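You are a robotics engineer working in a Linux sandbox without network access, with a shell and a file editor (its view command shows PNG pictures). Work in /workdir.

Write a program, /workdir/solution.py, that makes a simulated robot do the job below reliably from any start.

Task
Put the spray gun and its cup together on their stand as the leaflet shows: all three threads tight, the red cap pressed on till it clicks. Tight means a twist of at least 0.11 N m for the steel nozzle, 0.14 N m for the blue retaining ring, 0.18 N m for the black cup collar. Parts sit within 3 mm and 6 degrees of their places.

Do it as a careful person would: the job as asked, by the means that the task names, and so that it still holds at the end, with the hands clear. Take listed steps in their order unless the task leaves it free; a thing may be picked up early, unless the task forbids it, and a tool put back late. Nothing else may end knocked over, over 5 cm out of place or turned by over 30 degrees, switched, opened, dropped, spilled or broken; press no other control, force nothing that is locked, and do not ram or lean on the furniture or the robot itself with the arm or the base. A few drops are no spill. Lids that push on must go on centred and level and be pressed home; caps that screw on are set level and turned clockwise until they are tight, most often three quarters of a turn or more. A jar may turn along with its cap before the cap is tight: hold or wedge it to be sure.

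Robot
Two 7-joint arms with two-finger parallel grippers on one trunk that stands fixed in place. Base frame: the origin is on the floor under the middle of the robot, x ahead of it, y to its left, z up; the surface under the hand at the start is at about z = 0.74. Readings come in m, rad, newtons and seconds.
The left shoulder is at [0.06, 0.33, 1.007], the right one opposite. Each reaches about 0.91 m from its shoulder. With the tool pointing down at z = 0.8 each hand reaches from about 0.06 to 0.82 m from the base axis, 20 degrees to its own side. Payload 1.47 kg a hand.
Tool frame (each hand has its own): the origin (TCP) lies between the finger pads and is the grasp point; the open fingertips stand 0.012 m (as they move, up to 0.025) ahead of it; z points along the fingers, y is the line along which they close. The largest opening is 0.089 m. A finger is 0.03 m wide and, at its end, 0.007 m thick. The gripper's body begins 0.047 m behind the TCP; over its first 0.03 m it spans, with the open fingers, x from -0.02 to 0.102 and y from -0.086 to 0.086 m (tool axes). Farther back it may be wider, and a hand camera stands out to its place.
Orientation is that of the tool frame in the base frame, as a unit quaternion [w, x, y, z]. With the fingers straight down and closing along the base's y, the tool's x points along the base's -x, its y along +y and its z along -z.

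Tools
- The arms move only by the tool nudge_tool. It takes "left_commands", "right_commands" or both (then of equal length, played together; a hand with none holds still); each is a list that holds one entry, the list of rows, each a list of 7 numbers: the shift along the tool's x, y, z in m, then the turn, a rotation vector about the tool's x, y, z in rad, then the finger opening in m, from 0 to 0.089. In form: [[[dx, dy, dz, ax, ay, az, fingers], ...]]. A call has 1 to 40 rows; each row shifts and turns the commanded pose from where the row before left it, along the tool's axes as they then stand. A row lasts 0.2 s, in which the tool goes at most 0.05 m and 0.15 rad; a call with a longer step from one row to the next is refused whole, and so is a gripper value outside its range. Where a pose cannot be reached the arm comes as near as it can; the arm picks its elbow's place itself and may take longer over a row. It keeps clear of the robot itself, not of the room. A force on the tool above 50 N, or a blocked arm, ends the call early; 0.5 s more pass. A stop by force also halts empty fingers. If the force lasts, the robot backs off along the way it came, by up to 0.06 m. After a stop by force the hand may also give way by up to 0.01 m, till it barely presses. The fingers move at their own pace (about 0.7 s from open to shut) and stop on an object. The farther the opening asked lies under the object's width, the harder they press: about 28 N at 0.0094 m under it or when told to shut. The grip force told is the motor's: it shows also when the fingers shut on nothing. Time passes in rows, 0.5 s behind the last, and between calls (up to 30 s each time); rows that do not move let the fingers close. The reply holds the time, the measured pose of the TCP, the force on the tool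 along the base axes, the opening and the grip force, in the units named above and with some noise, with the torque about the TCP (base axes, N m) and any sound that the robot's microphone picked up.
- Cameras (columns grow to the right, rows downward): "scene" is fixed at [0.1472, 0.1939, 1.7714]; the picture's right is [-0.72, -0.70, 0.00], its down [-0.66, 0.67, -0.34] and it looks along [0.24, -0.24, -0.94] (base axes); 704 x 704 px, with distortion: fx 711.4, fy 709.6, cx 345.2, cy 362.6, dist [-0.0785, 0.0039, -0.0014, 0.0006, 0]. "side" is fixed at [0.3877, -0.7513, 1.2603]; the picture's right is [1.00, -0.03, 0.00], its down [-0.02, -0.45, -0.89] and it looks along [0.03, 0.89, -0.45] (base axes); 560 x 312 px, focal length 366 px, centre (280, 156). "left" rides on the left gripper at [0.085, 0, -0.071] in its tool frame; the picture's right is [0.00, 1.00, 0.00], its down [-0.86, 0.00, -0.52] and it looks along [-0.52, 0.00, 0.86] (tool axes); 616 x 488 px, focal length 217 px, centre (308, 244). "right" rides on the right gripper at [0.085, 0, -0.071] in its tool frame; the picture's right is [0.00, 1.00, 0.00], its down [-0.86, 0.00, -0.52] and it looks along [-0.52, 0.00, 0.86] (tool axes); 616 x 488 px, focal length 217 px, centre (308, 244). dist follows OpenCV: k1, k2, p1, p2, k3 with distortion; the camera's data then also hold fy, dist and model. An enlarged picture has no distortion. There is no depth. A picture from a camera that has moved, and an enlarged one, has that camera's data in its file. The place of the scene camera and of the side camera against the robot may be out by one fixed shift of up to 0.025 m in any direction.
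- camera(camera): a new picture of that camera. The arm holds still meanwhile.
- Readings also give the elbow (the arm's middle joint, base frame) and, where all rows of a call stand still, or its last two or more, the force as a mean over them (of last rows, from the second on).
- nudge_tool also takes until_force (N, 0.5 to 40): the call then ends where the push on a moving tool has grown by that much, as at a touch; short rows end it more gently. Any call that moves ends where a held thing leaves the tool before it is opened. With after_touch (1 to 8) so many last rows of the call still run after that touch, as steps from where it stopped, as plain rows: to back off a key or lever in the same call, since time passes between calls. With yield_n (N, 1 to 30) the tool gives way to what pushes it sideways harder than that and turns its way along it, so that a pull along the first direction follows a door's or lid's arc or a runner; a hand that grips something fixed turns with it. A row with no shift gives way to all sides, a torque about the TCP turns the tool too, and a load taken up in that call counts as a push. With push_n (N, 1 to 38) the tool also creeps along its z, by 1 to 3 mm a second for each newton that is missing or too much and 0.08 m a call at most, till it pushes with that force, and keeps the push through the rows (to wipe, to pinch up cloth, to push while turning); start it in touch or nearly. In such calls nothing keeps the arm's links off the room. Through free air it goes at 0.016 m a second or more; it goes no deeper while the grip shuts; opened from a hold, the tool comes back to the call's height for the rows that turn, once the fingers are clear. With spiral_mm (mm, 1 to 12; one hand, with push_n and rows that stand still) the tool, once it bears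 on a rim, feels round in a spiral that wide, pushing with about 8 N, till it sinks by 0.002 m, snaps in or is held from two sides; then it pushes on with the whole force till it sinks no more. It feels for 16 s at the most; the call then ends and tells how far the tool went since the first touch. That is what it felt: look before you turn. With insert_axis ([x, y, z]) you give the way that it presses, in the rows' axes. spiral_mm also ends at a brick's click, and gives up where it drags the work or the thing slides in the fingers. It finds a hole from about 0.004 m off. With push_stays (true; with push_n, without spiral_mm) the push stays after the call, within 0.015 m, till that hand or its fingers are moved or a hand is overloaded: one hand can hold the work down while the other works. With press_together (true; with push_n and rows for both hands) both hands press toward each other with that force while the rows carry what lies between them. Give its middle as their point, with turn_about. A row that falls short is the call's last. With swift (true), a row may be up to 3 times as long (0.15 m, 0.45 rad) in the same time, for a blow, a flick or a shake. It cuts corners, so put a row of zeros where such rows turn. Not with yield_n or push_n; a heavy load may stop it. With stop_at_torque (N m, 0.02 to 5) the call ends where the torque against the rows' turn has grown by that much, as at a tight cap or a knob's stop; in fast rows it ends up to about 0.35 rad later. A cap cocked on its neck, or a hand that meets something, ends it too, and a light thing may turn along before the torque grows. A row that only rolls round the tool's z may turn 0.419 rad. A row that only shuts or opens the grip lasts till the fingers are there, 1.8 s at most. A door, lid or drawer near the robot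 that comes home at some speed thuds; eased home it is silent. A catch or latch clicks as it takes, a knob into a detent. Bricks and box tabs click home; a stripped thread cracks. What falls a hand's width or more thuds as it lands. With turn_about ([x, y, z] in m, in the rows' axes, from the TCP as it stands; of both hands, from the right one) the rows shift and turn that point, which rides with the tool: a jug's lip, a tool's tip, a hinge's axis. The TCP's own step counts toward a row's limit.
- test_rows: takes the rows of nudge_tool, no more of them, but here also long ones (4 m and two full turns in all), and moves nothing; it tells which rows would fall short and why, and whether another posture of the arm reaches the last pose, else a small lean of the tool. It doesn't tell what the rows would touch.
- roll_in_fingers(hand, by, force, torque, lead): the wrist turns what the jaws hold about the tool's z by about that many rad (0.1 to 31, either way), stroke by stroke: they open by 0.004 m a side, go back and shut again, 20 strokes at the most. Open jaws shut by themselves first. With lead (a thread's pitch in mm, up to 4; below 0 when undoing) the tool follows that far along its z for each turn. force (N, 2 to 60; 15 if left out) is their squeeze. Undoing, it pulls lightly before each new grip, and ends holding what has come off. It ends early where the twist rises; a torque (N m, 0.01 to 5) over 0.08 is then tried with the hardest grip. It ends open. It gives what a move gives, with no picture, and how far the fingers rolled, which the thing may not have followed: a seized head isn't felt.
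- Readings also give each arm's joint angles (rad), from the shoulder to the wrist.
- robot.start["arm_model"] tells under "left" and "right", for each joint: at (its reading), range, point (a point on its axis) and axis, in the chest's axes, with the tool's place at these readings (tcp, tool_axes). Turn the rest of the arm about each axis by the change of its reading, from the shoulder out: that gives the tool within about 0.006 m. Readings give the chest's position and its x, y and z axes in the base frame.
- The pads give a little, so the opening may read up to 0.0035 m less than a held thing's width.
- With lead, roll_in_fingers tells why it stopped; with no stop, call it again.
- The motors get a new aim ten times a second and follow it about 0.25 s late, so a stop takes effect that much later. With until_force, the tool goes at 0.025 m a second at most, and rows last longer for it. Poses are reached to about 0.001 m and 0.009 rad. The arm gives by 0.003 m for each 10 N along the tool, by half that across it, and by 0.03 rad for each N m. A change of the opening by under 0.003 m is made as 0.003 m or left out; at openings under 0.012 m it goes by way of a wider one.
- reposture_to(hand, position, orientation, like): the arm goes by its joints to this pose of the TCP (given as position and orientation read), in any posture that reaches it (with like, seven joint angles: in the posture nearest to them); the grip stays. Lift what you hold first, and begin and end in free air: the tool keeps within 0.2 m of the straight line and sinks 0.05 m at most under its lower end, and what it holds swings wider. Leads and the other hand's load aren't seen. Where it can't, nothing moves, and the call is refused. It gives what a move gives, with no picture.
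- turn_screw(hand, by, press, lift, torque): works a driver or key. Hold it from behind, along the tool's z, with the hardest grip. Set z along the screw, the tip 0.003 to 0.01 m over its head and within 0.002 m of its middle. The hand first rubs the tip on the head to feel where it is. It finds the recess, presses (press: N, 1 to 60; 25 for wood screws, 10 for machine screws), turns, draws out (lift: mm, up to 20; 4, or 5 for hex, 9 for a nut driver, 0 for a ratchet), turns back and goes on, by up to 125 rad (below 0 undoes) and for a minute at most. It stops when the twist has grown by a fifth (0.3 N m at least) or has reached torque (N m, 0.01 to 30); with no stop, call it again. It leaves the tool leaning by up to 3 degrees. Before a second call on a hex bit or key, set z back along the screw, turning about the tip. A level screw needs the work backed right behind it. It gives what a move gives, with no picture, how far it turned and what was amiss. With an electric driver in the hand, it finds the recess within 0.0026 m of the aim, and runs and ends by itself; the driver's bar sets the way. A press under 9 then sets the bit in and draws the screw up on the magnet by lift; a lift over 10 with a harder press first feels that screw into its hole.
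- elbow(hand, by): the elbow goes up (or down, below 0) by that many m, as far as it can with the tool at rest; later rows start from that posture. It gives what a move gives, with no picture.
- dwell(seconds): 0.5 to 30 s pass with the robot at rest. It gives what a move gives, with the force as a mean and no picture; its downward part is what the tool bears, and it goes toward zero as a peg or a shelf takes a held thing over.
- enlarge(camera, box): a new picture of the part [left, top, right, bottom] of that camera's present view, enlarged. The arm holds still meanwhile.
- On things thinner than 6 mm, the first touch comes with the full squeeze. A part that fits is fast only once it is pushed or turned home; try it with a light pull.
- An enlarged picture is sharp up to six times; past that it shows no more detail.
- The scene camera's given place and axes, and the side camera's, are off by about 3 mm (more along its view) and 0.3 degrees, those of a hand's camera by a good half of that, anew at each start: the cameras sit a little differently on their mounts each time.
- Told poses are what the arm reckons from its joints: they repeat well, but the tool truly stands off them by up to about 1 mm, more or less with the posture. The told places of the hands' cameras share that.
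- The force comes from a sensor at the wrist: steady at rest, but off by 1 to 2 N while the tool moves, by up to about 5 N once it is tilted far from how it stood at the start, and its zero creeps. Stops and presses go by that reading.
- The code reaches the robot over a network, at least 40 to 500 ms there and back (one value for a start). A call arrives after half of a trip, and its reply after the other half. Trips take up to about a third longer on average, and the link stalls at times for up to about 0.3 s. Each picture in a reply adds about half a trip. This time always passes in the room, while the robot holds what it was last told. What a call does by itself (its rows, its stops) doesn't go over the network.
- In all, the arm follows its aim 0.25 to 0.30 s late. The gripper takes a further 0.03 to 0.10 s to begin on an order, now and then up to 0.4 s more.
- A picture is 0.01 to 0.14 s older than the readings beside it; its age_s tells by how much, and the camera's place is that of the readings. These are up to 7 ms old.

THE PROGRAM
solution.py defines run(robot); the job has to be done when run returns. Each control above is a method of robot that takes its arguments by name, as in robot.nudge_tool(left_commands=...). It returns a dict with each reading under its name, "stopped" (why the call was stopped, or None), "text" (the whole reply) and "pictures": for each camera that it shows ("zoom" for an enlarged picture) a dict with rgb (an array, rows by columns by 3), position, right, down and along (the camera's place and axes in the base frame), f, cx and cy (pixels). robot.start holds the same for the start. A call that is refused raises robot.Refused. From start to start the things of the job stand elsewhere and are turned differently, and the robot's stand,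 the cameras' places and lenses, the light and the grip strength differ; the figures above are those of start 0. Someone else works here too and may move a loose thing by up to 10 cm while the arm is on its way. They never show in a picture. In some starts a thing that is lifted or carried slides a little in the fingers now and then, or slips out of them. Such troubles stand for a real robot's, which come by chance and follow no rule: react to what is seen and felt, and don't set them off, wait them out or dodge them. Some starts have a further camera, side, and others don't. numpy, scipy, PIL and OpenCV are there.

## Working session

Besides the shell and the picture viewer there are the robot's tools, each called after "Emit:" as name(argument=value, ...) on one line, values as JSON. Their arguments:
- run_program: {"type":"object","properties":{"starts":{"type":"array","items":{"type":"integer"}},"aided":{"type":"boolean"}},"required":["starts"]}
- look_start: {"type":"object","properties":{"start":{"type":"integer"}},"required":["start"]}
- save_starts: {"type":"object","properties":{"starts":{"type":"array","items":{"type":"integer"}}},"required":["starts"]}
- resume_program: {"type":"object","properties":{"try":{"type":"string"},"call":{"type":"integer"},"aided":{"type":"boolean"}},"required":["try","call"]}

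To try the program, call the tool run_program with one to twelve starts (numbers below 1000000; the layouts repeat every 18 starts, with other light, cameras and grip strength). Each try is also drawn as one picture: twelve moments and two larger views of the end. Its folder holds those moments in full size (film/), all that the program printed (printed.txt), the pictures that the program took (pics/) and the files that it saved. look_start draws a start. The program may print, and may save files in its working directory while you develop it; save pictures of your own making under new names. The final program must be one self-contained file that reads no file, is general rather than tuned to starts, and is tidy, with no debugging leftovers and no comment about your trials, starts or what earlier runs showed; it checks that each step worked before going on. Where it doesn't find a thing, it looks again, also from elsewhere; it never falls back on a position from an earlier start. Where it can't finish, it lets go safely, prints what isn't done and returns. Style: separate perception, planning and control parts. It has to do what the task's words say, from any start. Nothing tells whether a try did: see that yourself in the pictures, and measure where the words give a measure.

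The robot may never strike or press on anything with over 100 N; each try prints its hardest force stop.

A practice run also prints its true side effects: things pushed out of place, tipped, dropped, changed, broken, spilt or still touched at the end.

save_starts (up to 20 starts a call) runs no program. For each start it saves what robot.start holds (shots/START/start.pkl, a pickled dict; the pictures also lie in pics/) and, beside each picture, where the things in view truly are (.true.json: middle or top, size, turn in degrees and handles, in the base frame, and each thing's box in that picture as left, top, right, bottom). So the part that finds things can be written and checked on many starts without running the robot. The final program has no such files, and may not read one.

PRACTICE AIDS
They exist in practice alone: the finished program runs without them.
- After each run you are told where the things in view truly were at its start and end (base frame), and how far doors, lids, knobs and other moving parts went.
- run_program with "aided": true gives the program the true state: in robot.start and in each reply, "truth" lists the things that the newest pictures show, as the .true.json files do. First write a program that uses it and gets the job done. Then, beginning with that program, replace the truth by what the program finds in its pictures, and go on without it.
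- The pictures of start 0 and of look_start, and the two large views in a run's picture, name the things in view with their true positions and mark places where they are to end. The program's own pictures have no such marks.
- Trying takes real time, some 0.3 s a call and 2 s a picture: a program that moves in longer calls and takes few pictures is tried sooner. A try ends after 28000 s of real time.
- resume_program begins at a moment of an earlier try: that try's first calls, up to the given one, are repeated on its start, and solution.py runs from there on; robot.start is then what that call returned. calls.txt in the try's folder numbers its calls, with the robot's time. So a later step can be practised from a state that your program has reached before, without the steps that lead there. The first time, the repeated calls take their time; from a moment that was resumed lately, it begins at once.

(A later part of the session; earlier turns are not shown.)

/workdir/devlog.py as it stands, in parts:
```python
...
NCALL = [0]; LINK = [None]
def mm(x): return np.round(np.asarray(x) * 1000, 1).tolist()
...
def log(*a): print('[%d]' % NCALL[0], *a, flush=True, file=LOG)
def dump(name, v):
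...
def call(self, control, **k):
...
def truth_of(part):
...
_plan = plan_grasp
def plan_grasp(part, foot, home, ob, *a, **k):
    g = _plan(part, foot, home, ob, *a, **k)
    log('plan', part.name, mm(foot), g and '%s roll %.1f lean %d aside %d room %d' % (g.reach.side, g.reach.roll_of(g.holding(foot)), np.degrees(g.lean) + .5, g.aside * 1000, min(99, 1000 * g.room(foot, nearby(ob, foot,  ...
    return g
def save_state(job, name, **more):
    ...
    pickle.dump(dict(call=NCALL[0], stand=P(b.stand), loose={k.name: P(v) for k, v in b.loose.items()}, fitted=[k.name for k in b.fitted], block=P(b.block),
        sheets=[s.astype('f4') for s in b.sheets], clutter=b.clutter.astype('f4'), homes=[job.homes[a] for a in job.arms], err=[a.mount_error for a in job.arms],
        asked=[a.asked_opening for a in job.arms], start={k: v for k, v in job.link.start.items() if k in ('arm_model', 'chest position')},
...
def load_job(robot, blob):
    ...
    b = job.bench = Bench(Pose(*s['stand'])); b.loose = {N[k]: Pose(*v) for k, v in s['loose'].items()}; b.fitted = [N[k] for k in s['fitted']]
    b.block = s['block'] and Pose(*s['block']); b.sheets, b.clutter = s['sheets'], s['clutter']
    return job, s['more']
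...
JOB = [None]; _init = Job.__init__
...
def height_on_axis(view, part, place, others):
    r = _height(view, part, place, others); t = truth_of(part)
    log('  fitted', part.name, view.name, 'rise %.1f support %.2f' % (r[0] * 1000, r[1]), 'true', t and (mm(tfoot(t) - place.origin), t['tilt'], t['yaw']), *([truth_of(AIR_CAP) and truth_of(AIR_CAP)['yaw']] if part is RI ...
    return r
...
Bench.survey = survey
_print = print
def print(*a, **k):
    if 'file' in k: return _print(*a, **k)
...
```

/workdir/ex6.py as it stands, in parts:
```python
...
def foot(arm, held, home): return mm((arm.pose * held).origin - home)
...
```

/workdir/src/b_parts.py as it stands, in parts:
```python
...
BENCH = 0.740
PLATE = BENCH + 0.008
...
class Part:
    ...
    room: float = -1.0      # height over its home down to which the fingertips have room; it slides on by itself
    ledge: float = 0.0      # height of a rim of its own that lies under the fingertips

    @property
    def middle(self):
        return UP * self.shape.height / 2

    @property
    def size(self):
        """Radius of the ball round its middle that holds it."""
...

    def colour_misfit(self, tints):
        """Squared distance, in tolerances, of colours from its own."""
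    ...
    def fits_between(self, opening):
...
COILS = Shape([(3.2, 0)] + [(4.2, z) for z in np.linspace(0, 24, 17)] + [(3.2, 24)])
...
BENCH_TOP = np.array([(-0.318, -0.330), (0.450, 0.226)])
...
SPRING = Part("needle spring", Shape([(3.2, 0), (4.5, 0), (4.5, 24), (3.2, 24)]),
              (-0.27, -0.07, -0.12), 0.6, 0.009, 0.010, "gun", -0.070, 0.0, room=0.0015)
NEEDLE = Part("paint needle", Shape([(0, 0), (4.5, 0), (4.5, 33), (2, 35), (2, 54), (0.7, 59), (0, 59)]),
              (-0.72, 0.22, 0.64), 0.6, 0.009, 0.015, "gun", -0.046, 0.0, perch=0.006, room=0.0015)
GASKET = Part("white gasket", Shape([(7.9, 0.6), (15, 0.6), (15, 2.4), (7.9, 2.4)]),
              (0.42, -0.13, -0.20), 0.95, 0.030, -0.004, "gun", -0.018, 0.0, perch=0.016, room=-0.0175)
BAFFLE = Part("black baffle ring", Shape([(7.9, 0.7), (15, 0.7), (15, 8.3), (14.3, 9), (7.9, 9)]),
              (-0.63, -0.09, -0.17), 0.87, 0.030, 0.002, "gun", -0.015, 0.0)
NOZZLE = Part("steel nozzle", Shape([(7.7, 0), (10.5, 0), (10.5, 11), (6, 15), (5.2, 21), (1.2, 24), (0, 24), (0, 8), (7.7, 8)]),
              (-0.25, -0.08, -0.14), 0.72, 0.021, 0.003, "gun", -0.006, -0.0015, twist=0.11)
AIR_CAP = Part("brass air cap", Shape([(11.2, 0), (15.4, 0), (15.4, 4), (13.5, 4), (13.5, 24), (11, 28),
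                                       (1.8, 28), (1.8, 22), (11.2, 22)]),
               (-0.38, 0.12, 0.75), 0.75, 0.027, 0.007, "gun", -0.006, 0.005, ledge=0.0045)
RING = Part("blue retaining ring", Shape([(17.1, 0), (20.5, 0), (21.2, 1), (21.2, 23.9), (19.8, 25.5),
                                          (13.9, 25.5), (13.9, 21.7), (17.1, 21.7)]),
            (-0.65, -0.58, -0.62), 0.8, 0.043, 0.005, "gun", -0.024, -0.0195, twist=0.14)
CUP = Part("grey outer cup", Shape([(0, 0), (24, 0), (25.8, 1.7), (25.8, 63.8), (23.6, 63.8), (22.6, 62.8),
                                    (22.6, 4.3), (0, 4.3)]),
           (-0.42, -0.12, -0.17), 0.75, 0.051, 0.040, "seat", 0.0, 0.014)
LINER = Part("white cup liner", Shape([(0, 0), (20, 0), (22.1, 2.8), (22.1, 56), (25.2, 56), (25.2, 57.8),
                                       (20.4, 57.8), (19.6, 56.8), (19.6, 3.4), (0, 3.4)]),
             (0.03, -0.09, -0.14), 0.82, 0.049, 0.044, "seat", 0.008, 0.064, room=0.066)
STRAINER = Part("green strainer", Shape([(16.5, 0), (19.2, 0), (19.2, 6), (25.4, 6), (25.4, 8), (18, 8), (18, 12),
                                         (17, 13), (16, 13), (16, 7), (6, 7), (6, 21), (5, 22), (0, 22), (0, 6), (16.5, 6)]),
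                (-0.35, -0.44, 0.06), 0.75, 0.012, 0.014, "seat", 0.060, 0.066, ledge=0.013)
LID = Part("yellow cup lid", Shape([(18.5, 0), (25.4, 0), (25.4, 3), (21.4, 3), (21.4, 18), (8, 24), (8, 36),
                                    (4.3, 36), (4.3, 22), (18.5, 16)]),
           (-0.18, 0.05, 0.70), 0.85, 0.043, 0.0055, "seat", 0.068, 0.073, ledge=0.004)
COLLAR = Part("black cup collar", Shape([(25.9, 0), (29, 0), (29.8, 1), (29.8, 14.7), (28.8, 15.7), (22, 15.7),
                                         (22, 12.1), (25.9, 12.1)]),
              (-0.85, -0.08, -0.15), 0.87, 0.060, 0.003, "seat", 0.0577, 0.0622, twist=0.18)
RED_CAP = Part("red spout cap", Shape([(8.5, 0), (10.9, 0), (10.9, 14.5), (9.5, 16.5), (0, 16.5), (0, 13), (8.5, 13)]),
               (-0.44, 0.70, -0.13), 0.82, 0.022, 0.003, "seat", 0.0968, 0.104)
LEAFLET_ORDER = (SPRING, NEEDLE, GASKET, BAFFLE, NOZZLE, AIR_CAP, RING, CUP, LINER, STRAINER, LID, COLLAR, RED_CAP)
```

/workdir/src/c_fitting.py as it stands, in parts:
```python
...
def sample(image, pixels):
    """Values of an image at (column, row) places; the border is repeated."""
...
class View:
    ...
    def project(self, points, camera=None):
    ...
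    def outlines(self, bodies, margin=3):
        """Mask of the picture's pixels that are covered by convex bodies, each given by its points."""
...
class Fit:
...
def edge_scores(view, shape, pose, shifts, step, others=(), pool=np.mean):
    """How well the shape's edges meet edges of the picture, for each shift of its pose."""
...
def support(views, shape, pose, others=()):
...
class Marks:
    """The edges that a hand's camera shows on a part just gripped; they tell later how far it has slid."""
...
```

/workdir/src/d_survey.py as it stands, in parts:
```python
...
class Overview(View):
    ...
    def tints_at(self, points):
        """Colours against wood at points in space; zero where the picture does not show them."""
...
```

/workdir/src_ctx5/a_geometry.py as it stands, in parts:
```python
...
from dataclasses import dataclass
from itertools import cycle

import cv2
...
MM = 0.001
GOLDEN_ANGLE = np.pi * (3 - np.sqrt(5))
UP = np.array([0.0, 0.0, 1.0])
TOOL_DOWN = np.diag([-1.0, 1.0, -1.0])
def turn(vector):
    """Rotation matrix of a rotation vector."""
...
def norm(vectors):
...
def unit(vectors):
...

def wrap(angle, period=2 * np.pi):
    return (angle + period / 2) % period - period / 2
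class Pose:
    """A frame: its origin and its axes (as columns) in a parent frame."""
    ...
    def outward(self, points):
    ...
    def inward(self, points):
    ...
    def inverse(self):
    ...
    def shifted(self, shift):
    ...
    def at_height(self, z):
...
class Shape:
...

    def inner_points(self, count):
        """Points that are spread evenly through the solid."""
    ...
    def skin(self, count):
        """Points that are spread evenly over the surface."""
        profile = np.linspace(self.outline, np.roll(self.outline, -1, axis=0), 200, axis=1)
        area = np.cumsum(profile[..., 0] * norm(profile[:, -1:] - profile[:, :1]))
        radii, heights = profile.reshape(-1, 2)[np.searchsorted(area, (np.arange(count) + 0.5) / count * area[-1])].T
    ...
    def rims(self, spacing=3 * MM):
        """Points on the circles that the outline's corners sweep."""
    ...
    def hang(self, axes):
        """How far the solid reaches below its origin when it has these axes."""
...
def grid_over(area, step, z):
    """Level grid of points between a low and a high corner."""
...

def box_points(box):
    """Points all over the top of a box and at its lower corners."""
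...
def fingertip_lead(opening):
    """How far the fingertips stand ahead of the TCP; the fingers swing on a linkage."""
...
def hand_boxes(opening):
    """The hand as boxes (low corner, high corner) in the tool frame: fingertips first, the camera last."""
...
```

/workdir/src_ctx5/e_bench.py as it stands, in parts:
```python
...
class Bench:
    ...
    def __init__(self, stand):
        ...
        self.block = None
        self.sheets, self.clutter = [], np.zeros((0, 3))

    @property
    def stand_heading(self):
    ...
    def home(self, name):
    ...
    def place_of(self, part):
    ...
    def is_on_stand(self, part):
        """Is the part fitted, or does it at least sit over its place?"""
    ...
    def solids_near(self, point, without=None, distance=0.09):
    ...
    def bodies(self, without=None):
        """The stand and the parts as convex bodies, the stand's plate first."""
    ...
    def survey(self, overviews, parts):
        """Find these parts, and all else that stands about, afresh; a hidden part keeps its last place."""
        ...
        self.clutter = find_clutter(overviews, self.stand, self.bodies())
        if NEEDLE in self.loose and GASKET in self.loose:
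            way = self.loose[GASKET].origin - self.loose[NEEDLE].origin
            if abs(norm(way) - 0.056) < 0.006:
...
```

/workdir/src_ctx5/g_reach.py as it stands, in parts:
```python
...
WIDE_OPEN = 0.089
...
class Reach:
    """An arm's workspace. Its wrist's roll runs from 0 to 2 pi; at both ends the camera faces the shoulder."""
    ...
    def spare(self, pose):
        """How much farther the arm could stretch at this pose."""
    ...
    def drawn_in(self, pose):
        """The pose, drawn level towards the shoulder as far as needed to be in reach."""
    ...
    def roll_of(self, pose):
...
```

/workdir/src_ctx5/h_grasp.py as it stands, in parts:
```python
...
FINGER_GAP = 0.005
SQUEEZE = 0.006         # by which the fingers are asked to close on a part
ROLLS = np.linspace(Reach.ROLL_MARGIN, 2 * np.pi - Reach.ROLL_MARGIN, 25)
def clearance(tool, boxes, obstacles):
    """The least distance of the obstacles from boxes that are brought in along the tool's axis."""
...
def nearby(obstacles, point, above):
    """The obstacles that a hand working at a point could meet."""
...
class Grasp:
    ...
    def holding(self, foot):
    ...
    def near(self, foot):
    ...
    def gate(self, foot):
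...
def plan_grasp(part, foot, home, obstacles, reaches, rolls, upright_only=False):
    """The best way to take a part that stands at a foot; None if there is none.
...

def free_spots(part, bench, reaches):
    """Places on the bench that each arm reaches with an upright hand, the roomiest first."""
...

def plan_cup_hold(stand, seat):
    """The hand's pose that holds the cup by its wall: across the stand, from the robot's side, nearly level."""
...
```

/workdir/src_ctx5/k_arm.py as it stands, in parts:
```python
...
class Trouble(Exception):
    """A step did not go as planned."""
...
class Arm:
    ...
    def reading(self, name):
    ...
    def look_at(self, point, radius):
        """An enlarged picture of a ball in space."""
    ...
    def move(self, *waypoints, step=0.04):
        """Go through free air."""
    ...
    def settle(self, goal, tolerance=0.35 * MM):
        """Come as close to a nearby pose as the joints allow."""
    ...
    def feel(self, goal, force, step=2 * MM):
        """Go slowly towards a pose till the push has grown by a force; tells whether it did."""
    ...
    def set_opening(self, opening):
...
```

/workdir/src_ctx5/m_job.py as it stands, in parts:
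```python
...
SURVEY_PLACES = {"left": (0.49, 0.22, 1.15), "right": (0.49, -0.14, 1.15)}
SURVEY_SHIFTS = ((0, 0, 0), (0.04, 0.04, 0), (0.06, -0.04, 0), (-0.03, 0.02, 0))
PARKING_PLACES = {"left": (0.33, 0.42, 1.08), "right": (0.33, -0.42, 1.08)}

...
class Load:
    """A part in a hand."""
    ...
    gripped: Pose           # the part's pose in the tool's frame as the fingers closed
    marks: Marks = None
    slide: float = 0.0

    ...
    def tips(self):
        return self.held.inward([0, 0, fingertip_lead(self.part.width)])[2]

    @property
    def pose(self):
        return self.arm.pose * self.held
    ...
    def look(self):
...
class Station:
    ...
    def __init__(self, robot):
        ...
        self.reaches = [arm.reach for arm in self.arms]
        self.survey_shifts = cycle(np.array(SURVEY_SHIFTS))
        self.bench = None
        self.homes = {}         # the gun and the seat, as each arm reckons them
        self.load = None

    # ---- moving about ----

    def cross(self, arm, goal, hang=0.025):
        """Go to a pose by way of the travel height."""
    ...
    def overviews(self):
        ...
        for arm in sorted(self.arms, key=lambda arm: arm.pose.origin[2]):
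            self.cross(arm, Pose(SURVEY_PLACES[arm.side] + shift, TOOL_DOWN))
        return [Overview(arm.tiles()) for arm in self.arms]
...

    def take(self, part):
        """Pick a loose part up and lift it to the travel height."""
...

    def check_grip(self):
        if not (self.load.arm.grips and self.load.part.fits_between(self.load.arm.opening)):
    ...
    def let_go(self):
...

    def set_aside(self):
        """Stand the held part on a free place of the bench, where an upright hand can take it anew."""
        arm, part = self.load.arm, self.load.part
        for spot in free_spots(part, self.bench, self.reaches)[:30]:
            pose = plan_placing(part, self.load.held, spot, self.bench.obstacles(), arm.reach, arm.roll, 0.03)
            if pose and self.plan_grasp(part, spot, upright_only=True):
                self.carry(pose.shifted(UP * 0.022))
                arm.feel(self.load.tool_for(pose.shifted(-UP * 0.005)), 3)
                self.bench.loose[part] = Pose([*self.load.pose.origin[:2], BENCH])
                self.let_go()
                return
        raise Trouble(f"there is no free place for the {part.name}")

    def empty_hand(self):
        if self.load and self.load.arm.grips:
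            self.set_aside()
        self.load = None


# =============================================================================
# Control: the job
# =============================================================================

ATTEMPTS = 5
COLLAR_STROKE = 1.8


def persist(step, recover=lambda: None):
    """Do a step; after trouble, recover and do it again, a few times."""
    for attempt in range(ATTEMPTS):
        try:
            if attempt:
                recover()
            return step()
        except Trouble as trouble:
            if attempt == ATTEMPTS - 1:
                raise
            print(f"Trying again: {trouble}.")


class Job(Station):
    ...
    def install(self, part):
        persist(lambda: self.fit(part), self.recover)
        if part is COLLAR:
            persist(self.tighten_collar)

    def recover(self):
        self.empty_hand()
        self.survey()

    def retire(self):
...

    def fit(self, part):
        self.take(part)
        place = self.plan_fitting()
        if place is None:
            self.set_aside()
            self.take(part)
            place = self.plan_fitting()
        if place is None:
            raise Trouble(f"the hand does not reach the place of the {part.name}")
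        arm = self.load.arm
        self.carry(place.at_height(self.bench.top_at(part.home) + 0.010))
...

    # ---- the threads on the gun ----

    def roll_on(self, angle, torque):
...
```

```bash
cd /workdir && python3 - <<'E'
s=open('src/a_geometry.py').read()
s=s.replace("from itertools import cycle\n","from functools import lru_cache\nfrom itertools import cycle, product\n")
s=s.replace('''def wrap(angle''','''def leaning(bearing, tilt):
    """Axes whose z is tilted towards a bearing, and whose y is level."""
    return turn(UP * bearing) @ turn([0, tilt, 0])


def wrap(angle''')
s=s.replace('''    def inner_points(self, count):''','''    @property
    def profile(self):
        """Points (radius, height) all along each side of the outline."""
        return np.linspace(self.outline, np.roll(self.outline, -1, axis=0), 200, axis=1)

    def inner_points(self, count):''')
s=s.replace('''        profile = np.linspace(self.outline, np.roll(self.outline, -1, axis=0), 200, axis=1)
        area''','''        profile = self.profile
        area''')
s=s.replace('''def box_points(box):''','''def box_corners(boxes):
    return np.stack([boxes[:, choice, [0, 1, 2]] for choice in product((0, 1), repeat=3)], axis=1)


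def box_points(box):''')
open('src/a_geometry.py','w').write(s)

s=open('src/b_parts.py').read()
s=s.replace('''lies under the fingertips
''','''lies under the fingertips
    horns: float = 0.0      # by how much it stands out above its round shape
    reversible: bool = False
''')
s=s.replace('"gun", -0.070, 0.0, room=0.0015)','"gun", -0.070, 0.0, room=0.0015, reversible=True)')
s=s.replace('perch=0.016, room=-0.0175)','perch=0.016, room=-0.0175,\n              reversible=True)')
s=s.replace('"gun", -0.015, 0.0)','"gun", -0.015, 0.0, reversible=True)')
s=s.replace('0.005, ledge=0.0045)','0.005, ledge=0.0045, horns=0.0087)')
open('src/b_parts.py','w').write(s)
E
cat > src/d_tipped.py <<'E'


# =============================================================================
# Perception: parts that have fallen
# =============================================================================

TINT_STEP = 2 * MM
LEVELS = BENCH + np.array([0, 0.008, 0.016])        # the bench, the stand's plate and the decks of the parts block


def bench_tints(overviews, stand, bodies):
    """A grid over the bench, and each overview's colours there; NaN where the hand or a body is in the way."""
    points = stand.outward(grid_over(BENCH_TOP, TINT_STEP, BENCH + 0.008))
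    layers = []
    for view in overviews:
        tints = view.tints_at(points)
        hidden = (tints == 0).all(axis=-1) | (sample(view.outlines(bodies), view.project(points)) > 0)
        layers.append(np.where(hidden[..., None], np.nan, tints))
    return points, np.array(layers)


def new_things(points, tints, former_tints, part, last_place, count=3):
    """Places where something has turned up that may be a lost part; the likeliest first."""
    known = np.nan_to_num([*former_tints, 0 * former_tints[0]])
    change = np.min([norm((tints - np.roll(layer, shift, (0, 1))) / [0.3, 0.07, 0.07]) for layer in known
                     for shift in ((0, 0), (1, 0), (-1, 0), (0, 1), (0, -1))], axis=0)
    evidence = np.clip(change - 0.6, 0, 1) / (1 + part.colour_misfit(tints) / 30)
    seen = np.isfinite(evidence).sum(axis=0)
    score = cv2.GaussianBlur(np.nansum(evidence, axis=0) / (1 + seen / 2), (0, 0), 0.4 * part.size / TINT_STEP)
    score /= 1 + norm((points - last_place)[..., :2]) / 0.3
    places = []
    while len(places) < count and score.max() > 0.05:
        places.append(points.reshape(-1, 3)[np.argmax(score)])
        score[norm(points - places[-1]) < part.size + 0.015] = 0
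    return places


def fit_anyhow(views, part, point, reach, others):
    """The pose of a part that lies near a point in any attitude, from close views.

    It is the pose that explains the most edges, with a liking for those that rest low and on a known level.
    """
    shape = COILS if part is SPRING else part.shape
    edge_length = np.pi * shape.outline[:, 0].sum() + 2 * shape.height

    def total(scores, axis):
        return np.maximum(scores, -0.25).sum(axis)

    def best_shifted(middle, axes, shifts, step):
        pose, grain = Pose(middle - axes @ part.middle, axes), 0.6 * MM if part is SPRING else step
        matched = np.mean([edge_scores(view, shape, pose, shifts, grain, others, total) for view in views], axis=0)
        lowest = pose.origin[2] - shape.hang(axes)
        gaps = np.abs(lowest + shifts[:, 2:] - LEVELS).min(axis=1)
        scores = (matched * max(2 * grain, shape.radius / 8) / edge_length
                  - 0.1 * (middle[2] - lowest) / part.size - 10 * np.clip(gaps - step, 0, 4 * MM))
        return Fit(pose.shifted(shifts[np.argmax(scores)]), scores.max())

    def polished(fit, step):
        cube = np.array(list(product((-step, 0, step), repeat=3)))
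        turns = [turn(way / part.size) for way in cube[cube[:, 2] == 0]]
        for _ in range(3):
            fit = max((best_shifted(fit.pose.outward(part.middle), fit.pose.axes @ more, cube, step) for more in turns),
                      key=lambda fit: fit.support)
        return fit

    step, fits = min(part.size / 10, shape.radius / 2), []
    square = np.array([[-reach, -reach], [reach, reach]])
    shifts = np.concatenate([grid_over(square, step, rise).reshape(-1, 3) for rise in LEVELS - BENCH])
    for index, tilt in enumerate(np.arccos(np.linspace(1, 0, 300) if part.reversible else np.linspace(1, -1, 600))):
        axes = leaning(index * GOLDEN_ANGLE, tilt)
        fits.append(best_shifted(np.append(point[:2], BENCH + shape.hang(axes) + axes[2] @ part.middle), axes, shifts, step))
    for count in (20, 6, 3):
        fits.sort(key=lambda fit: -fit.support)
        unlike = [fit for index, fit in enumerate(fits)
                  if all(fit.pose.axes[:, 2] @ better.pose.axes[:, 2] < 0.97 for better in fits[:index])]
        step = max(step / 2, 0.5 * MM)
        fits = [polished(fit, step) for fit in unlike[:count]]
    best = max(fits, key=lambda fit: fit.support)
    gap = min(best.pose.origin[2] - part.shape.hang(best.pose.axes) - LEVELS, key=abs)
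    return Fit(best.pose.shifted(-UP * gap * (abs(gap) < 2 * MM)), best.support)
E
cat > src/i_righting.py <<'E'


# =============================================================================
# Planning: how to stand a fallen part up again
# =============================================================================

PAD_HALF_WIDTH = 0.015
FOREARM_BOX = np.array([[(-0.050, -0.055, -0.330), (0.050, 0.055, -0.230)]])


@dataclass
class Release:
    """How a hand lets go of a part over a level surface."""

    lean: float             # of the hand, towards its camera's side
    height: float           # of the TCP over the surface
    opening: float
    stands: bool            # or else it is left lying on its side
    cost: float


@dataclass
class Pinch:
    """A hold on a part in any attitude."""

    held: Pose              # the part's pose in the tool's frame
    width: float
    cost: float

    @property
    def opening(self):
        return self.width + 0.008


def hand_depth(openings, ups):
    """How far the hand reaches below the TCP, against each of some upward directions; its body gets a margin."""
    depths = [(-box_corners(hand_boxes(opening)) @ np.transpose(ups)).max(axis=1) for opening in openings]
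    return np.max([np.maximum(depth.max(axis=0), depth[4:].max(axis=0, initial=0) + 0.004) for depth in depths], axis=0)


@lru_cache(maxsize=None)
def leans_and_depths(width):
    """The leans at which a hand may let go, the upward direction in its frame at each, and its depth."""
    leans = np.radians(np.arange(-35, 81))
    ups = np.stack([np.sin(leans), 0 * leans, -np.cos(leans)], 1)
    return leans, ups, hand_depth([width, width + 2 * FINGER_GAP], ups) + 0.5 * MM


def plan_release(part, held, width):
    """The best lean for setting down a part that is held at a pose: so that it stands or, failing that, lies."""
    leans, ups, hand_depths = leans_and_depths(round(width, 4))
    cosines = ups @ held.axes[:, 2]
    tilts = np.arccos(np.clip(np.abs(cosines) if part.reversible else cosines, -1, 1))
    depths = (part.shape.outline @ [np.sqrt(np.maximum(1 - cosines ** 2, 0)), -cosines]).max(axis=0) - ups @ held.origin
    drops = np.maximum(hand_depths - depths, 0)
    risks = tilts / part.tipping_angle + drops / (2 * part.shape.radius)
    costs = np.where(risks < 0.8, 4 * risks, 5 + 3 * np.abs(tilts - np.pi / 2) + drops / 0.01) + 0.5 * np.abs(leans)
    best = np.argmin(costs)
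    opening = min(max(width, 2 * part.shape.radius) + 2 * FINGER_GAP, WIDE_OPEN)
    return Release(leans[best], max(depths[best], hand_depths[best]), opening, risks[best] < 0.8, costs[best])


@lru_cache(maxsize=None)
def pinches(part):
    """The sound holds on a part, across its axis or by its ends; those that serve best to stand it up come first."""
    def inset(points):
        return np.minimum(PAD_HALF_WIDTH - np.abs(points[..., 0]), -points[..., 2])

    def add(held, width, bite):
        if bite > 2.4 * MM and 0.008 < width < WIDE_OPEN - 0.008:
            held = held.shifted([0, 0, fingertip_lead(width)])
            found.append(Pinch(held, width, plan_release(part, held, width).cost + 0.006 / bite))

    found, skin = [], part.shape.skin(1500)
    radii, heights = part.shape.profile[:, ::10].reshape(-1, 2).T
    axis, length = heights[:, None] * UP, part.shape.height + part.horns
    for aside, depth in product(np.arange(-24, 25, 2) * MM, np.arange(-14, 22, 1.5) * MM):
        middle = np.array([aside, 0, -depth])
        for angle in np.radians(np.arange(0, 360, 7.5)):
            held = Pose(middle, turn([0, angle, 0])) * Pose(-part.middle)
            radius = np.abs(skin[inset(held.outward(skin)) > -1.5 * MM, 1]).max(initial=0)
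            widest = np.abs(radii - radius - 0.1 * MM) < 0.2 * MM
            add(held, 2 * radius, inset(held.outward(axis[widest])).max(initial=0))
        for angle in (np.pi / 2, -np.pi / 2):
            add(Pose(middle, turn([angle, 0, 0])) * Pose(-UP * length / 2), length, inset(middle))
    return sorted(found, key=lambda pinch: pinch.cost)


def way_up(tool):
    """The steepest direction in which the fingers can leave what stands between them."""
    return unit(UP - tool.axes[:, 1] * tool.axes[2, 1])


def headroom(tool, boxes, obstacles, least=0.0):
    """The least distance of the obstacles from boxes on the tool as it comes down; the search ends below least."""
    room = 1.0
    for rise in (0, 0.007, 0.015, 0.03, 0.06, 0.10, 0.15):
        room = min(room, clearance(tool.shifted(way_up(tool) * rise), boxes, obstacles))
        if room < least:
            break
    return room


def plan_pinch(part, pose, obstacles, reaches):
    """The best hold on a fallen part, as (reach, the tool's pose, pinch); None if there is none."""
    floor, middle = pose.origin[2] - part.shape.hang(pose.axes), pose.outward(part.middle)
    obstacles = nearby(obstacles, np.append(middle[:2], floor), floor + 2 * MM)
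    axes = [pose.axes[:, 2], -pose.axes[:, 2]] if part.reversible else [pose.axes[:, 2]]
    frames = np.array([leaning(np.arctan2(y, x), np.arccos(np.clip(z, -1, 1))) @ turn(UP * spin)
                       for x, y, z in axes for spin in np.radians(np.arange(0, 360, 15))])
    best, least = None, np.inf
    for pinch in pinches(part):
        if pinch.cost + 0.5 > least:
            break
        ups = frames[:, 2] @ pinch.held.axes.T
        usable = (ups[:, 2] < -np.cos(np.radians(42))) & (np.abs(ups[:, 1]) < np.sin(np.radians(32)))
        if not usable.any():
            continue
        for frame, up, depth in zip(frames[usable], ups[usable], hand_depth([pinch.width], ups[usable])):
            tool = Pose(middle - frame @ part.middle, frame) * pinch.held.inverse()
            if tool.origin[2] - depth < floor + 0.3 * MM:
                continue
            for reach in reaches:
                cost = pinch.cost + tool.tilt ** 2 + 3 * abs(up[1]) + 2 * norm((middle - reach.shoulder)[:2])
                in_reach = min(reach.spare(tool), reach.spare(tool.shifted(UP * 0.04))) > 0
                if cost + 0.5 < least and in_reach and ROLLS[0] < reach.roll_of(tool) < ROLLS[-1]:
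                    room = headroom(tool, hand_boxes(pinch.opening), obstacles, 1.5 * MM)
                    cost += 0.005 / np.clip(room, MM / 10, 0.01)
                    if room > 1.5 * MM and cost < least:
                        best, least = (reach, tool, pinch), cost
    return best


def plan_setting_down(part, held, release, spot, obstacles, reach, present):
    """The tool's pose that lets go of a part at a spot on the bench; None if there is none.

    A hand that leans far has to point away from its shoulder, and its wrist must not come close to that.
    """
    boxes = np.concatenate([hand_boxes(release.opening), FOREARM_BOX])
    obstacles = obstacles[norm((obstacles - spot)[:, :2]) < 0.4]
    rolls = ROLLS[np.abs(ROLLS - np.pi) < 0.8] if release.lean > 0.6 else ROLLS
    for roll in sorted(rolls, key=lambda roll: abs(roll - (np.pi if release.lean > 0.6 else present))):
        upright = reach.pose(spot, roll).axes
        axes = turn(upright[:, 1] * release.lean) @ upright
        tool = Pose(spot - axes @ held.outward(part.middle), axes).at_height(BENCH + release.height)
        wrist = tool.outward([0, 0, -reach.wrist_back])
        if (norm((wrist - reach.shoulder)[:2]) > 0.28 and reach.spare(tool.shifted(UP * 0.04)) > 0
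                and headroom(tool, boxes, obstacles, 0.008) > 0.008):
            return tool
    return None
E
python3 - <<'E'
s=open('/workdir/src/b_parts.py').read()
s=s.replace('''    def colour_misfit(self''','''    @cached_property
    def tipping_angle(self):
        """The greatest tilt from which it falls back onto its foot."""
        radii, heights = self.shape.outline.T
        return np.arctan2(radii[heights < 2 * MM].max(), self.shape.inner_points(50)[:, 2].mean())

    def colour_misfit(self''')
open('/workdir/src/b_parts.py','w').write(s)
s=open('/workdir/src/a_geometry.py').read()
s=s.replace("import lru_cache","import cached_property, lru_cache")
open('/workdir/src/a_geometry.py','w').write(s)
E
cat > t24.py <<'E'
# pinch plans on an empty bench
from dv import *
import time
st=pickle.load(open('shots/0/start.pkl','rb'));R=[Reach(h,st['arm_model'][h],st['chest position']) for h in('left','right')]
cases=[(SPRING,90),(NEEDLE,90),(GASKET,24),(GASKET,44),(BAFFLE,90),(NOZZLE,90),(NOZZLE,118),(AIR_CAP,95),(AIR_CAP,180),(RING,20),(RING,90),(RING,180),(CUP,90),(CUP,180),(LINER,87),(LINER,180),(STRAINER,144),(LID,126),(LID,102),(COLLAR,90),(COLLAR,180),(RED_CAP,90),(RED_CAP,180)]
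for p,t in cases[int(sys.argv[1])::2]:
    t0=time.time();n=len(pinches(p));t1=time.time()
    ax=leaning(0.5,np.radians(t));pose=Pose([.5,-.2,BENCH+p.shape.hang(ax)],ax)
    r=plan_pinch(p,pose,np.zeros((0,3)),R)
    if r is None: print(p.name,t,'NONE');continue
    reach,tool,pn=r;rel=plan_release(p,pn.held,pn.width);up=np.array([np.sin(rel.lean),0,-np.cos(rel.lean)])
    A=Pose([0,0,0],np.array([np.cross([0,1,0],up),[0,1,0],up]))
    low=(A*pn.held);drop=rel.height+low.origin[2]-p.shape.hang(low.axes)
    print('%-20s %3d tip %2d n %5d | lean %2d w %.1f bite %.1f cost %.2f | release %3d tilt %3d drop %.1f %s | %.0f+%.0fs'%(p.name,t,np.degrees(p.tipping_angle),n,np.degrees(tool.tilt),1000*pn.width,6/(pn.cost-rel.cost),pn.cost,np.degrees(rel.lean),np.degrees(np.arccos(up@pn.held.axes[:,2])),1000*drop,rel.stands,t1-t0,time.time()-t1),flush=True)
E
export OMP_NUM_THREADS=1; python3 t24.py 0 > a.txt 2>&1 & python3 t24.py 1 > b.txt 2>&1; wait; sort a.txt b.txt
```

```text
black baffle ring     90 tip 72 n 10508 | lean 22 w 30.0 bite 5.5 cost 1.81 | release  65 tilt 177 drop -0.0 True | 5+0s
black cup collar      90 tip 73 n 12406 | lean 29 w 59.6 bite 10.5 cost 1.13 | release  59 tilt   0 drop 0.5 True | 5+1s
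black cup collar     180 tip 73 n 12406 | lean 22 w 59.6 bite 10.4 cost 6.19 | release  67 tilt  90 drop -0.0 False | 5+2s
blue retaining ring   20 tip 57 n 15358 | lean 20 w 42.4 bite 15.0 cost 0.40 | release   0 tilt   0 drop -0.0 True | 5+3s
blue retaining ring   90 tip 57 n 15358 | lean 22 w 42.4 bite 14.3 cost 1.04 | release  67 tilt   0 drop -0.0 True | 5+0s
blue retaining ring  180 tip 57 n 15358 | lean 29 w 42.4 bite 14.3 cost 5.94 | release  59 tilt  90 drop 0.0 False | 0+2s
brass air cap         95 tip 44 n 12777 | lean 27 w 27.0 bite 7.8 cost 1.40 | release  67 tilt   0 drop -0.0 True | 5+0s
brass air cap        180 tip 44 n 12777 | lean 29 w 30.8 bite 10.6 cost 6.09 | release  59 tilt  90 drop -0.0 False | 5+2s
green strainer       144 tip 67 n  8918 | lean 39 w 50.8 bite 8.3 cost 3.82 | release  65 tilt  40 drop 1.9 True | 4+0s
grey outer cup        90 tip 44 n 19516 | lean 14 w 51.6 bite 15.0 cost 1.05 | release  75 tilt   0 drop -0.0 True | 6+1s
grey outer cup       180 tip 44 n 19516 | lean 22 w 51.6 bite 15.0 cost 6.01 | release  67 tilt  90 drop 0.0 False | 6+7s
needle spring         90 tip 20 n 15632 | lean 29 w 9.0 bite 2.5 cost 3.62 | release  59 tilt   0 drop 1.6 True | 5+1s
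paint needle          90 tip 12 n 14827 | lean 29 w 9.0 bite 2.7 cost 2.77 | release  59 tilt   0 drop -0.0 True | 5+0s
red spout cap         90 tip 48 n 12645 | lean 22 w 21.8 bite 4.9 cost 2.17 | release  65 tilt   2 drop 1.0 True | 5+0s
red spout cap        180 tip 48 n 12645 | lean 22 w 21.8 bite 7.1 cost 6.54 | release  66 tilt  91 drop 0.4 False | 5+1s
steel nozzle          90 tip 46 n 11387 | lean 14 w 21.0 bite 5.2 cost 2.76 | release  65 tilt  10 drop 1.0 True | 4+0s
steel nozzle         118 tip 46 n 11387 | lean 20 w 21.0 bite 5.5 cost 4.81 | release  65 tilt  32 drop 1.8 True | 5+0s
white cup liner       87 tip 38 n 16658 | lean 26 w 50.4 bite 15.0 cost 0.92 | release  59 tilt   0 drop -0.0 True | 5+1s
white cup liner      180 tip 38 n 16658 | lean 22 w 44.2 bite 15.0 cost 6.01 | release  67 tilt  90 drop -0.0 False | 6+6s
white gasket          24 tip 84 n  8112 | lean 16 w 30.0 bite 5.2 cost 1.77 | release   0 tilt   7 drop 1.9 True | 4+1s
white gasket          44 tip 84 n  8112 | lean 28 w 30.0 bite 6.7 cost 1.82 | release   0 tilt  15 drop 1.5 True | 4+1s
yellow cup lid       102 tip 62 n 11018 | lean 26 w 16.0 bite 8.4 cost 1.37 | release  75 tilt   0 drop -0.0 True | 5+0s
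yellow cup lid       126 tip 62 n 11018 | lean 36 w 42.8 bite 8.5 cost 2.61 | release  70 tilt  20 drop 0.0 True | 5+0s
```

```bash
cd /workdir && python3 - <<'E'
s=open('src/e_bench.py').read()
s=s.replace('''        self.sheets, self.clutter = [], np.zeros((0, 3))
''','''        self.sheets, self.clutter = [], np.zeros((0, 3))
        self.grid = self.tints = self.first_tints = None
''')
s=s.replace('''        if NEEDLE in self.loose and GASKET in self.loose:
''','''        tall = [body for body in self.bodies() if body[:, 2].max() > PLATE + 0.015]
        parts = [pose.outward(part.shape.rims()) for part, pose in self.loose.items()]
        self.grid, self.tints = bench_tints(overviews, self.stand, tall + parts)
        if self.first_tints is None:
            self.first_tints = self.tints
        if NEEDLE in self.loose and GASKET in self.loose:
''')
s=s.replace('''        tall = [body''','''        tall = [body''').replace('''        parts = [pose.outward(part.shape.rims()) for part, pose in self.loose.items()]
        self.grid, self.tints = bench_tints(overviews, self.stand, tall + parts)''','''        low = [pose.outward(part.shape.rims()) for part, pose in self.loose.items()]
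        self.grid, self.tints = bench_tints(overviews, self.stand, tall + low)''')
s+='''
    def places_to_search(self, part, last_place):
        """Where a lost part may lie: where it seems to stand, then where something has turned up."""
        seen = [self.loose[part].origin] if part in self.loose else []
        return seen + new_things(self.grid, self.tints, self.first_tints, part, last_place)

    def forget_clutter(self, point, radius):
        self.clutter = self.clutter[norm((self.clutter - point)[:, :2]) > radius]
'''
open('src/e_bench.py','w').write(s)

s=open('src/h_grasp.py').read()
old=s[s.index('def free_spots('):s.index('def plan_cup_hold(')]
s=s.replace(old,'''def free_spots(part, bench, reach):
    """Places on the bench that an arm reaches with an upright hand, the roomiest first."""
    spots = bench.stand.outward(grid_over(BENCH_TOP + [[0.06], [-0.06]], 0.02, BENCH)).reshape(-1, 3)
    spots = spots[(norm((spots - reach.shoulder)[:, :2]) < 0.68) & (spots[:, 0] > 0.32)]
    room = cKDTree(bench.obstacles(part)[:, :2]).query(spots[:, :2])[0] - part.size
    order = np.argsort(0.05 * norm(spots - bench.home(part.home)) - np.minimum(room, 0.05))
    return spots[order][room[order] > 0.015]


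''')
open('src/h_grasp.py','w').write(s)

s=open('src/m_job.py').read()
s=s.replace('''        self.survey_shifts = cycle(np.array(SURVEY_SHIFTS))
        self.bench = None
''','''        self.survey_shifts = cycle(SURVEY_SHIFTS)
        self.bench = None
''')
s=s.replace('''        self.load = None

    # ---- moving about''','''        self.load = None
        self.doubted = {}       # parts that may not stand upright, with the places where they were last

    # ---- moving about''')
s=s.replace("Pose(SURVEY_PLACES[arm.side] + shift, TOOL_DOWN))","Pose(SURVEY_PLACES[arm.side], TOOL_DOWN).shifted(shift))")
old=s[s.index('    def take(self, part):'):s.index('    def check_grip(self):')]
s=s.replace(old,'''    def arm_with(self, reach):
        return self.arms[self.reaches.index(reach)]

    def take(self, part, grasp=None):
        """Pick a loose part up and lift it to the travel height."""
        foot = self.bench.loose[part].origin
        grasp = grasp or self.with_room(part, foot, lambda: self.plan_grasp(part, foot))
        arm = self.arm_with(grasp.reach)
        self.park(self.other(arm))
        arm.asked_opening = grasp.opening
        self.cross(arm, grasp.gate(foot))
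        views = []
        arm.move(grasp.near(self.sight(arm, part, views, 0.012)))
        foot = self.sight(arm, part, views, 0.004)
        self.close_on(arm, grasp, Pose(foot, turn(UP * horn_heading(views, Pose(foot))) if part is AIR_CAP else None))
        del self.bench.loose[part]
        arm.move(arm.pose.shifted(UP * 0.015), grasp.near(foot).shifted(UP * 0.005), grasp.gate(foot))

    def with_room(self, part, point, plan):
        """Plan a hold on a part; if there is no room for the fingers, set the loose parts next to it aside."""
        gaps = {other: norm((pose.origin - point)[:2]) - other.shape.radius - part.size
                for other, pose in self.bench.loose.items() if other is not part}
        hold = plan()
        for other in sorted(gaps, key=gaps.get):
            grasp = hold is None and gaps[other] < 0.03 and self.plan_grasp(other, self.bench.loose[other].origin)
            if grasp:
                self.take(other, grasp)
                self.set_aside()
                hold = plan()
        if hold is None:
            raise Trouble(f"there is no room for the fingers at the {part.name}")
        return hold

    def close_on(self, arm, grasp, pose):
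        """Go down round a part from the near pose and grip it."""
        part, foot = grasp.part, pose.origin
        arm.settle(grasp.near(foot), 1.5 * MM)
        if not arm.feel(grasp.holding(foot), 8, 5 * MM):
            arm.settle(grasp.holding(foot), (0.35 if part.twist else 0.6) * MM)
        if norm(arm.pose.origin - grasp.holding(foot).origin) < 2 * MM:
            arm.set_opening(part.width - SQUEEZE)
        if not (arm.grips and part.fits_between(arm.opening)):
            arm.set_opening(grasp.opening)
            arm.move(grasp.near(foot))
            raise Trouble(f"the fingers did not close on the {part.name}")
        self.load = Load(arm, part, arm.pose.inverse() * pose, part.width)
        self.load.gripped.origin[1] = 0
        self.load.marks = Marks(self.load.look(), part.shape, self.load.pose)

''')
s=s.replace('''    marks: Marks = None
''','''    width: float
    marks: Marks = None
''')
s=s.replace("fingertip_lead(self.part.width)])[2]\n\n    @property\n    def pose","fingertip_lead(self.width)])[2]\n\n    @property\n    def pose")
old=s[s.index('    def set_aside(self):'):s.index('# =============================================================================\n# Control: the job')]
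s=s.replace(old,'''    def set_aside(self):
        """Put the held part down on a free place of the bench, on its foot if the hand can turn it so far."""
        load, arm, part = self.load, self.load.arm, self.load.part
        release = plan_release(part, load.held, load.width)
        obstacles = self.bench.obstacles()
        for spot in free_spots(part, self.bench, arm.reach):
            tool = plan_setting_down(part, load.held, release, spot, obstacles, arm.reach, arm.roll)
            if tool and self.plan_grasp(part, spot, upright_only=True):
                break
        else:
            raise Trouble(f"there is no free place for the {part.name}")
        self.cross(arm, tool.shifted(UP * 0.025), max(release.height, 0.025))
        arm.feel(tool.shifted(-UP * 0.005), 3)
        arm.set_opening(release.opening)
        if release.stands:
            self.bench.loose[part] = Pose([*load.pose.origin[:2], BENCH])
        else:
            self.doubted[part] = spot
        self.load = None
        arm.move(arm.reach.drawn_in(arm.pose.shifted(UP * (part.shape.height + 0.02))))

    def empty_hand(self):
        """Put down what a hand holds after trouble; whether held or lost, it may have tipped."""
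        if self.load:
            part, place = self.load.part, self.load.pose.origin
            self.bench.loose.pop(part, None)
            self.doubted[part] = place
            if self.load.arm.grips:
                self.set_aside()
            self.load = None

    # ---- standing a fallen part up ----

    def inspect(self, part, places):
        """The pose of a part that is near one of some places, in whatever attitude."""
        for place in places:
            arm = min(self.arms, key=lambda arm: norm(arm.reach.shoulder - place))
            self.park(self.other(arm))
            arm.asked_opening, views = 0.03, []
            for roll in INSPECTION_ROLLS[::1 if arm.roll < np.pi else -1]:
                self.hover(arm, place, roll)
                views.append(arm.look_at(place * [1, 1, 0] + UP * (BENCH + part.size), part.size + 0.03))
            fit = fit_anyhow(views, part, place, 0.02, self.bench.solids_near(place, part))
            if fit.support > 0.15:
                self.bench.forget_clutter(fit.pose.outward(part.middle), part.size + 0.012)
                return fit.pose
        raise Trouble(f"the {part.name} was not found")

    def pinch(self, part, pose):
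        """Grip a fallen part and lift it off the bench."""
        middle = pose.outward(part.middle)
        reach, tool, pinch = self.with_room(
            part, middle, lambda: plan_pinch(part, pose, self.bench.obstacles(), self.reaches))
        arm, above = self.arm_with(reach), tool.shifted(way_up(tool) * (2 * part.size + 0.01))
        self.park(self.other(arm))
        arm.asked_opening = pinch.opening
        self.cross(arm, reach.drawn_in(above))
        arm.settle(tool.shifted(way_up(tool) * 0.02))
        if not arm.feel(tool, 4, 4 * MM):
            arm.settle(tool, 0.6 * MM)
        if norm(arm.pose.origin - tool.origin) < 3 * MM:
            arm.set_opening(pinch.width - SQUEEZE)
        if arm.grips and abs(arm.opening - pinch.width) < 0.004:
            self.load = Load(arm, part, arm.pose.inverse() * pose, pinch.width)
        else:
            arm.set_opening(pinch.opening)
        arm.move(reach.drawn_in(above))
        if self.load is None:
            raise Trouble(f"the fingers did not close on the fallen {part.name}")

    def stand_up(self, part):
        """Find a lost or doubted part and, if it has tipped, turn it back onto its foot."""
        places = self.bench.places_to_search(part, self.doubted.get(part, self.bench.home(part.home)))
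        self.bench.loose.pop(part, None)
        for _ in range(4):
            pose = self.inspect(part, places)
            self.doubted[part] = pose.origin
            if pose.tilt < 0.09 and (part.reversible or pose.axes[2, 2] > 0):
                self.bench.loose[part] = Pose(pose.outward(part.middle) - part.middle)
            else:
                self.pinch(part, pose)
                self.set_aside()
            if part in self.bench.loose:
                del self.doubted[part]
                return
            places = [self.doubted[part]]
        raise Trouble(f"the {part.name} does not stand")


''')
s=s.replace('''PARKING_PLACES =''','''INSPECTION_ROLLS = (1.2, np.pi, 2 * np.pi - 1.2)
PARKING_PLACES =''')
s=s.replace('''        persist(lambda: self.fit(part), self.recover)
        if part is COLLAR:
            persist(self.tighten_collar)

    def recover(self):
        self.empty_hand()
        self.survey()
''','''        self.survey_shifts = cycle(SURVEY_SHIFTS)
        persist(lambda: self.fit(part), lambda again: self.recover(part, again))
        if part is AIR_CAP:
            persist(self.align_horns)
        if part is COLLAR:
            persist(self.tighten_collar)

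    def recover(self, part, again):
        """Empty the hand and look the bench over; a part that gives trouble again gets a closer look."""
        self.empty_hand()
        self.survey()
        if again and part in self.bench.loose and not self.bench.is_on_stand(part):
            self.doubted.setdefault(part, self.bench.loose[part].origin)
''')
s=s.replace('''def persist(step, recover=lambda: None):''','''def persist(step, recover=lambda again: None):''').replace('''                recover()
''','''                recover(attempt > 1)
''').replace("ATTEMPTS = 5","ATTEMPTS = 7")
s=s.replace('''    def fit(self, part):
        self.take(part)
        place = self.plan_fitting()
        if place is None:
            self.set_aside()
            self.take(part)
            place = self.plan_fitting()
        if place is None:
            raise Trouble(f"the hand does not reach the place of the {part.name}")
''','''    def fetch(self, part):
        """Take a part in such a way that the hand can fit it; returns the pose in which it goes to its place."""
        for _ in range(2):
            if part in self.doubted or part not in self.bench.loose:
                self.stand_up(part)
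            self.take(part)
            place = self.plan_fitting()
            if place:
                return place
            self.set_aside()
        raise Trouble(f"the hand does not reach the place of the {part.name}")

    def fit(self, part):
        place = self.fetch(part)
''')
s=s.replace('''    # ---- the threads on the gun ----
''','''    def align_horns(self):
        """Turn the air cap on the gun till its horns lie along the stand."""
        self.load = None
        grasp = self.plan_grasp(AIR_CAP, self.bench.place_of(AIR_CAP).origin, upright_only=True)
        if grasp is None:
            raise Trouble("there is no room for the fingers at the air cap")
        arm = self.arm_with(grasp.reach)
        place = Pose(self.homes[arm]["gun"] + UP * AIR_CAP.rest)
        self.park(self.other(arm))
        arm.asked_opening = grasp.opening
        self.cross(arm, grasp.near(place.origin))
        for _ in range(4):
            view = arm.look_at(place.outward(AIR_CAP.middle), 0.03)
            error = wrap(horn_heading([view], place) - self.bench.stand_heading, np.pi)
            if abs(error) < np.radians(2.5):
                return
            self.close_on(arm, grasp, place)
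            arm.move(Pose(place.origin, turn(-UP * error)) * Pose(-place.origin) * arm.pose)
            self.let_go()
        raise Trouble("the air cap's horns do not lie along the stand")

    # ---- the threads on the gun ----
''')
open('src/m_job.py','w').write(s)
E
./build.sh; python3 - <<'E'
s=open('/workdir/devlog.py').read()
s=s.replace("""_print = print
""","""_anyhow = fit_anyhow
def fit_anyhow(views, part, point, reach, others):
    f = _anyhow(views, part, point, reach, others); t = truth_of(part)
    log('  anyhow', part.name, *[v.name for v in views], 'at', mm(point), 'score %.2f sup %.2f tilt %d' % (f.support, support(views, part.shape, f.pose, others), np.degrees(np.arccos(f.pose.axes[2, 2]))), 'mid', mm(f.pose.outward(part.middle)), 'true', t and (mm(t['centre'] - f.pose.outward(part.middle + UP * part.horns / 2)), t['tilt']))
    return f
_pinch = plan_pinch
def plan_pinch(part, pose, ob, reaches):
    t = time.process_time(); r = _pinch(part, pose, ob, reaches)
    pickle.dump((part.name, pose.origin, pose.axes, ob.astype('f4')), open('pinch_%d.pkl' % NCALL[0], 'wb'))
    if r: rel = plan_release(part, r[2].held, r[2].width)
    log('  pinch', r and '%s roll %.1f lean %d slope %d w %.1f bite %.1f cost %.1f release %d stands %s' % (r[0].side, r[0].roll_of(r[1]), np.degrees(r[1].tilt), np.degrees(np.arcsin(r[1].axes[2, 1])), 1000 * r[2].width, 6 / (r[2].cost - rel.cost), r[2].cost, np.degrees(rel.lean), rel.stands), r and mm(r[1].origin), 'cpu %d' % (time.process_time() - t))
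    return r
_aside = Station.set_aside
def set_aside(self):
    L = self.load; v = L.look(); t = truth_of(L.part); log('  held', v.name, 'w', L.arm.opening, 'true', t and (mm(L.arm.pose.inward(t['centre']) - L.held.outward(L.part.middle + UP * L.part.horns / 2)), t['tilt']))
    _aside(self); v = L.arm.look_at(L.pose.origin * [1, 1, 0] + UP * BENCH, 0.06); t = truth_of(L.part)
    log('  set aside', v.name, mm(L.pose.origin), L.arm.reading('joint angles'), 'true', t and (mm(t['centre']), t['tilt']))
Station.set_aside = set_aside
_horn = horn_heading
def horn_heading(views, cap):
    r = _horn(views, cap); t = truth_of(AIR_CAP); log('  horns %.1f' % np.degrees(r), 'true', t and t['yaw'], 'stand %.1f' % np.degrees(JOB[0].bench.stand_heading)); return r
_print = print
""")
s=s.replace(", *([round(np.degrees(horn_heading([view], place)))] if part in (AIR_CAP,) else []))",")")
s=s.replace("clutter=b.clutter.astype('f4'),","clutter=b.clutter.astype('f4'), first=b.first_tints.astype('f2'),")
s=s.replace("b.sheets, b.clutter = s['sheets'], s['clutter']","b.sheets, b.clutter, b.first_tints = s['sheets'], s['clutter'], s['first'].astype('f4')")
s=s.replace("def plan_grasp(part, foot, home, ob, *a, **k):\n    g = _plan(part, foot, home, ob, *a, **k)\n","def plan_grasp(part, foot, home, ob, *a, **k):\n    g = _plan(part, foot, home, ob, *a, **k)\n    if a[2] and not g: return g\n")
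open('/workdir/devlog.py','w').write(s)
E
cat > ex11.py <<'E'

def run(robot):
    job = Job(robot); job.map_bench()
    rng = np.random.default_rng(int(robot.start['left_position'][0] * 1e5))
    for part in PARTS(rng):
        job.survey_shifts = cycle(SURVEY_SHIFTS)
        try:
            def grab():
                if part in job.doubted or part not in job.bench.loose: job.stand_up(part)
                job.take(part)
            persist(grab, lambda again: job.recover(part, again))
            arm = job.load.arm; gate = arm.pose
            L = job.load
            # let it fall with some tilt
            lean = rng.uniform(0.5, 0.9) * (part is not SPRING) * (0.3 if part is NEEDLE else 1)
            tool = Pose(gate.origin, turn(gate.axes[:, 1] * (lean if abs(arm.roll - np.pi) < 1.5 else -0.7 * lean)) @ arm.reach.pose(gate.origin, arm.roll).axes)
            arm.move(arm.reach.drawn_in(tool.shifted(-UP * rng.uniform(0.0, 0.06))))
            arm.set_opening(part.width + 0.008); job.link.call('dwell', seconds=1.5)
            job.link.call('camera', camera='scene'); t = truth_of(part)
            log('DROP', part.name, 'from', mm(L.pose.origin), '->', t and (mm(t['centre']), 'tilt', t['tilt']))
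        except Trouble as e:
            print('SETUP', part.name, e); job.load = None; continue
        try:
            job.recover(part, False)
            def back():
                if part in job.doubted or part not in job.bench.loose: job.stand_up(part)
                job.take(part); job.set_aside()
            persist(back, lambda again: job.recover(part, again))
            tt = truth_of(part); print('RESULT', part.name, t and t['tilt'], '->', tt and tt['tilt'])
        except Trouble as e:
            print('FAILED', part.name, t and t['tilt'], e); job.load = None
            job.survey()
    job.retire()
def PARTS(rng):
    return [SPRING, NEEDLE] + [LEAFLET_ORDER[i] for i in sorted(rng.choice(np.arange(2, 13), 3, replace=False))]
E
./build.sh devlog.py ex11.py
```

```text
2018 solution.py
2196 solution.py
```

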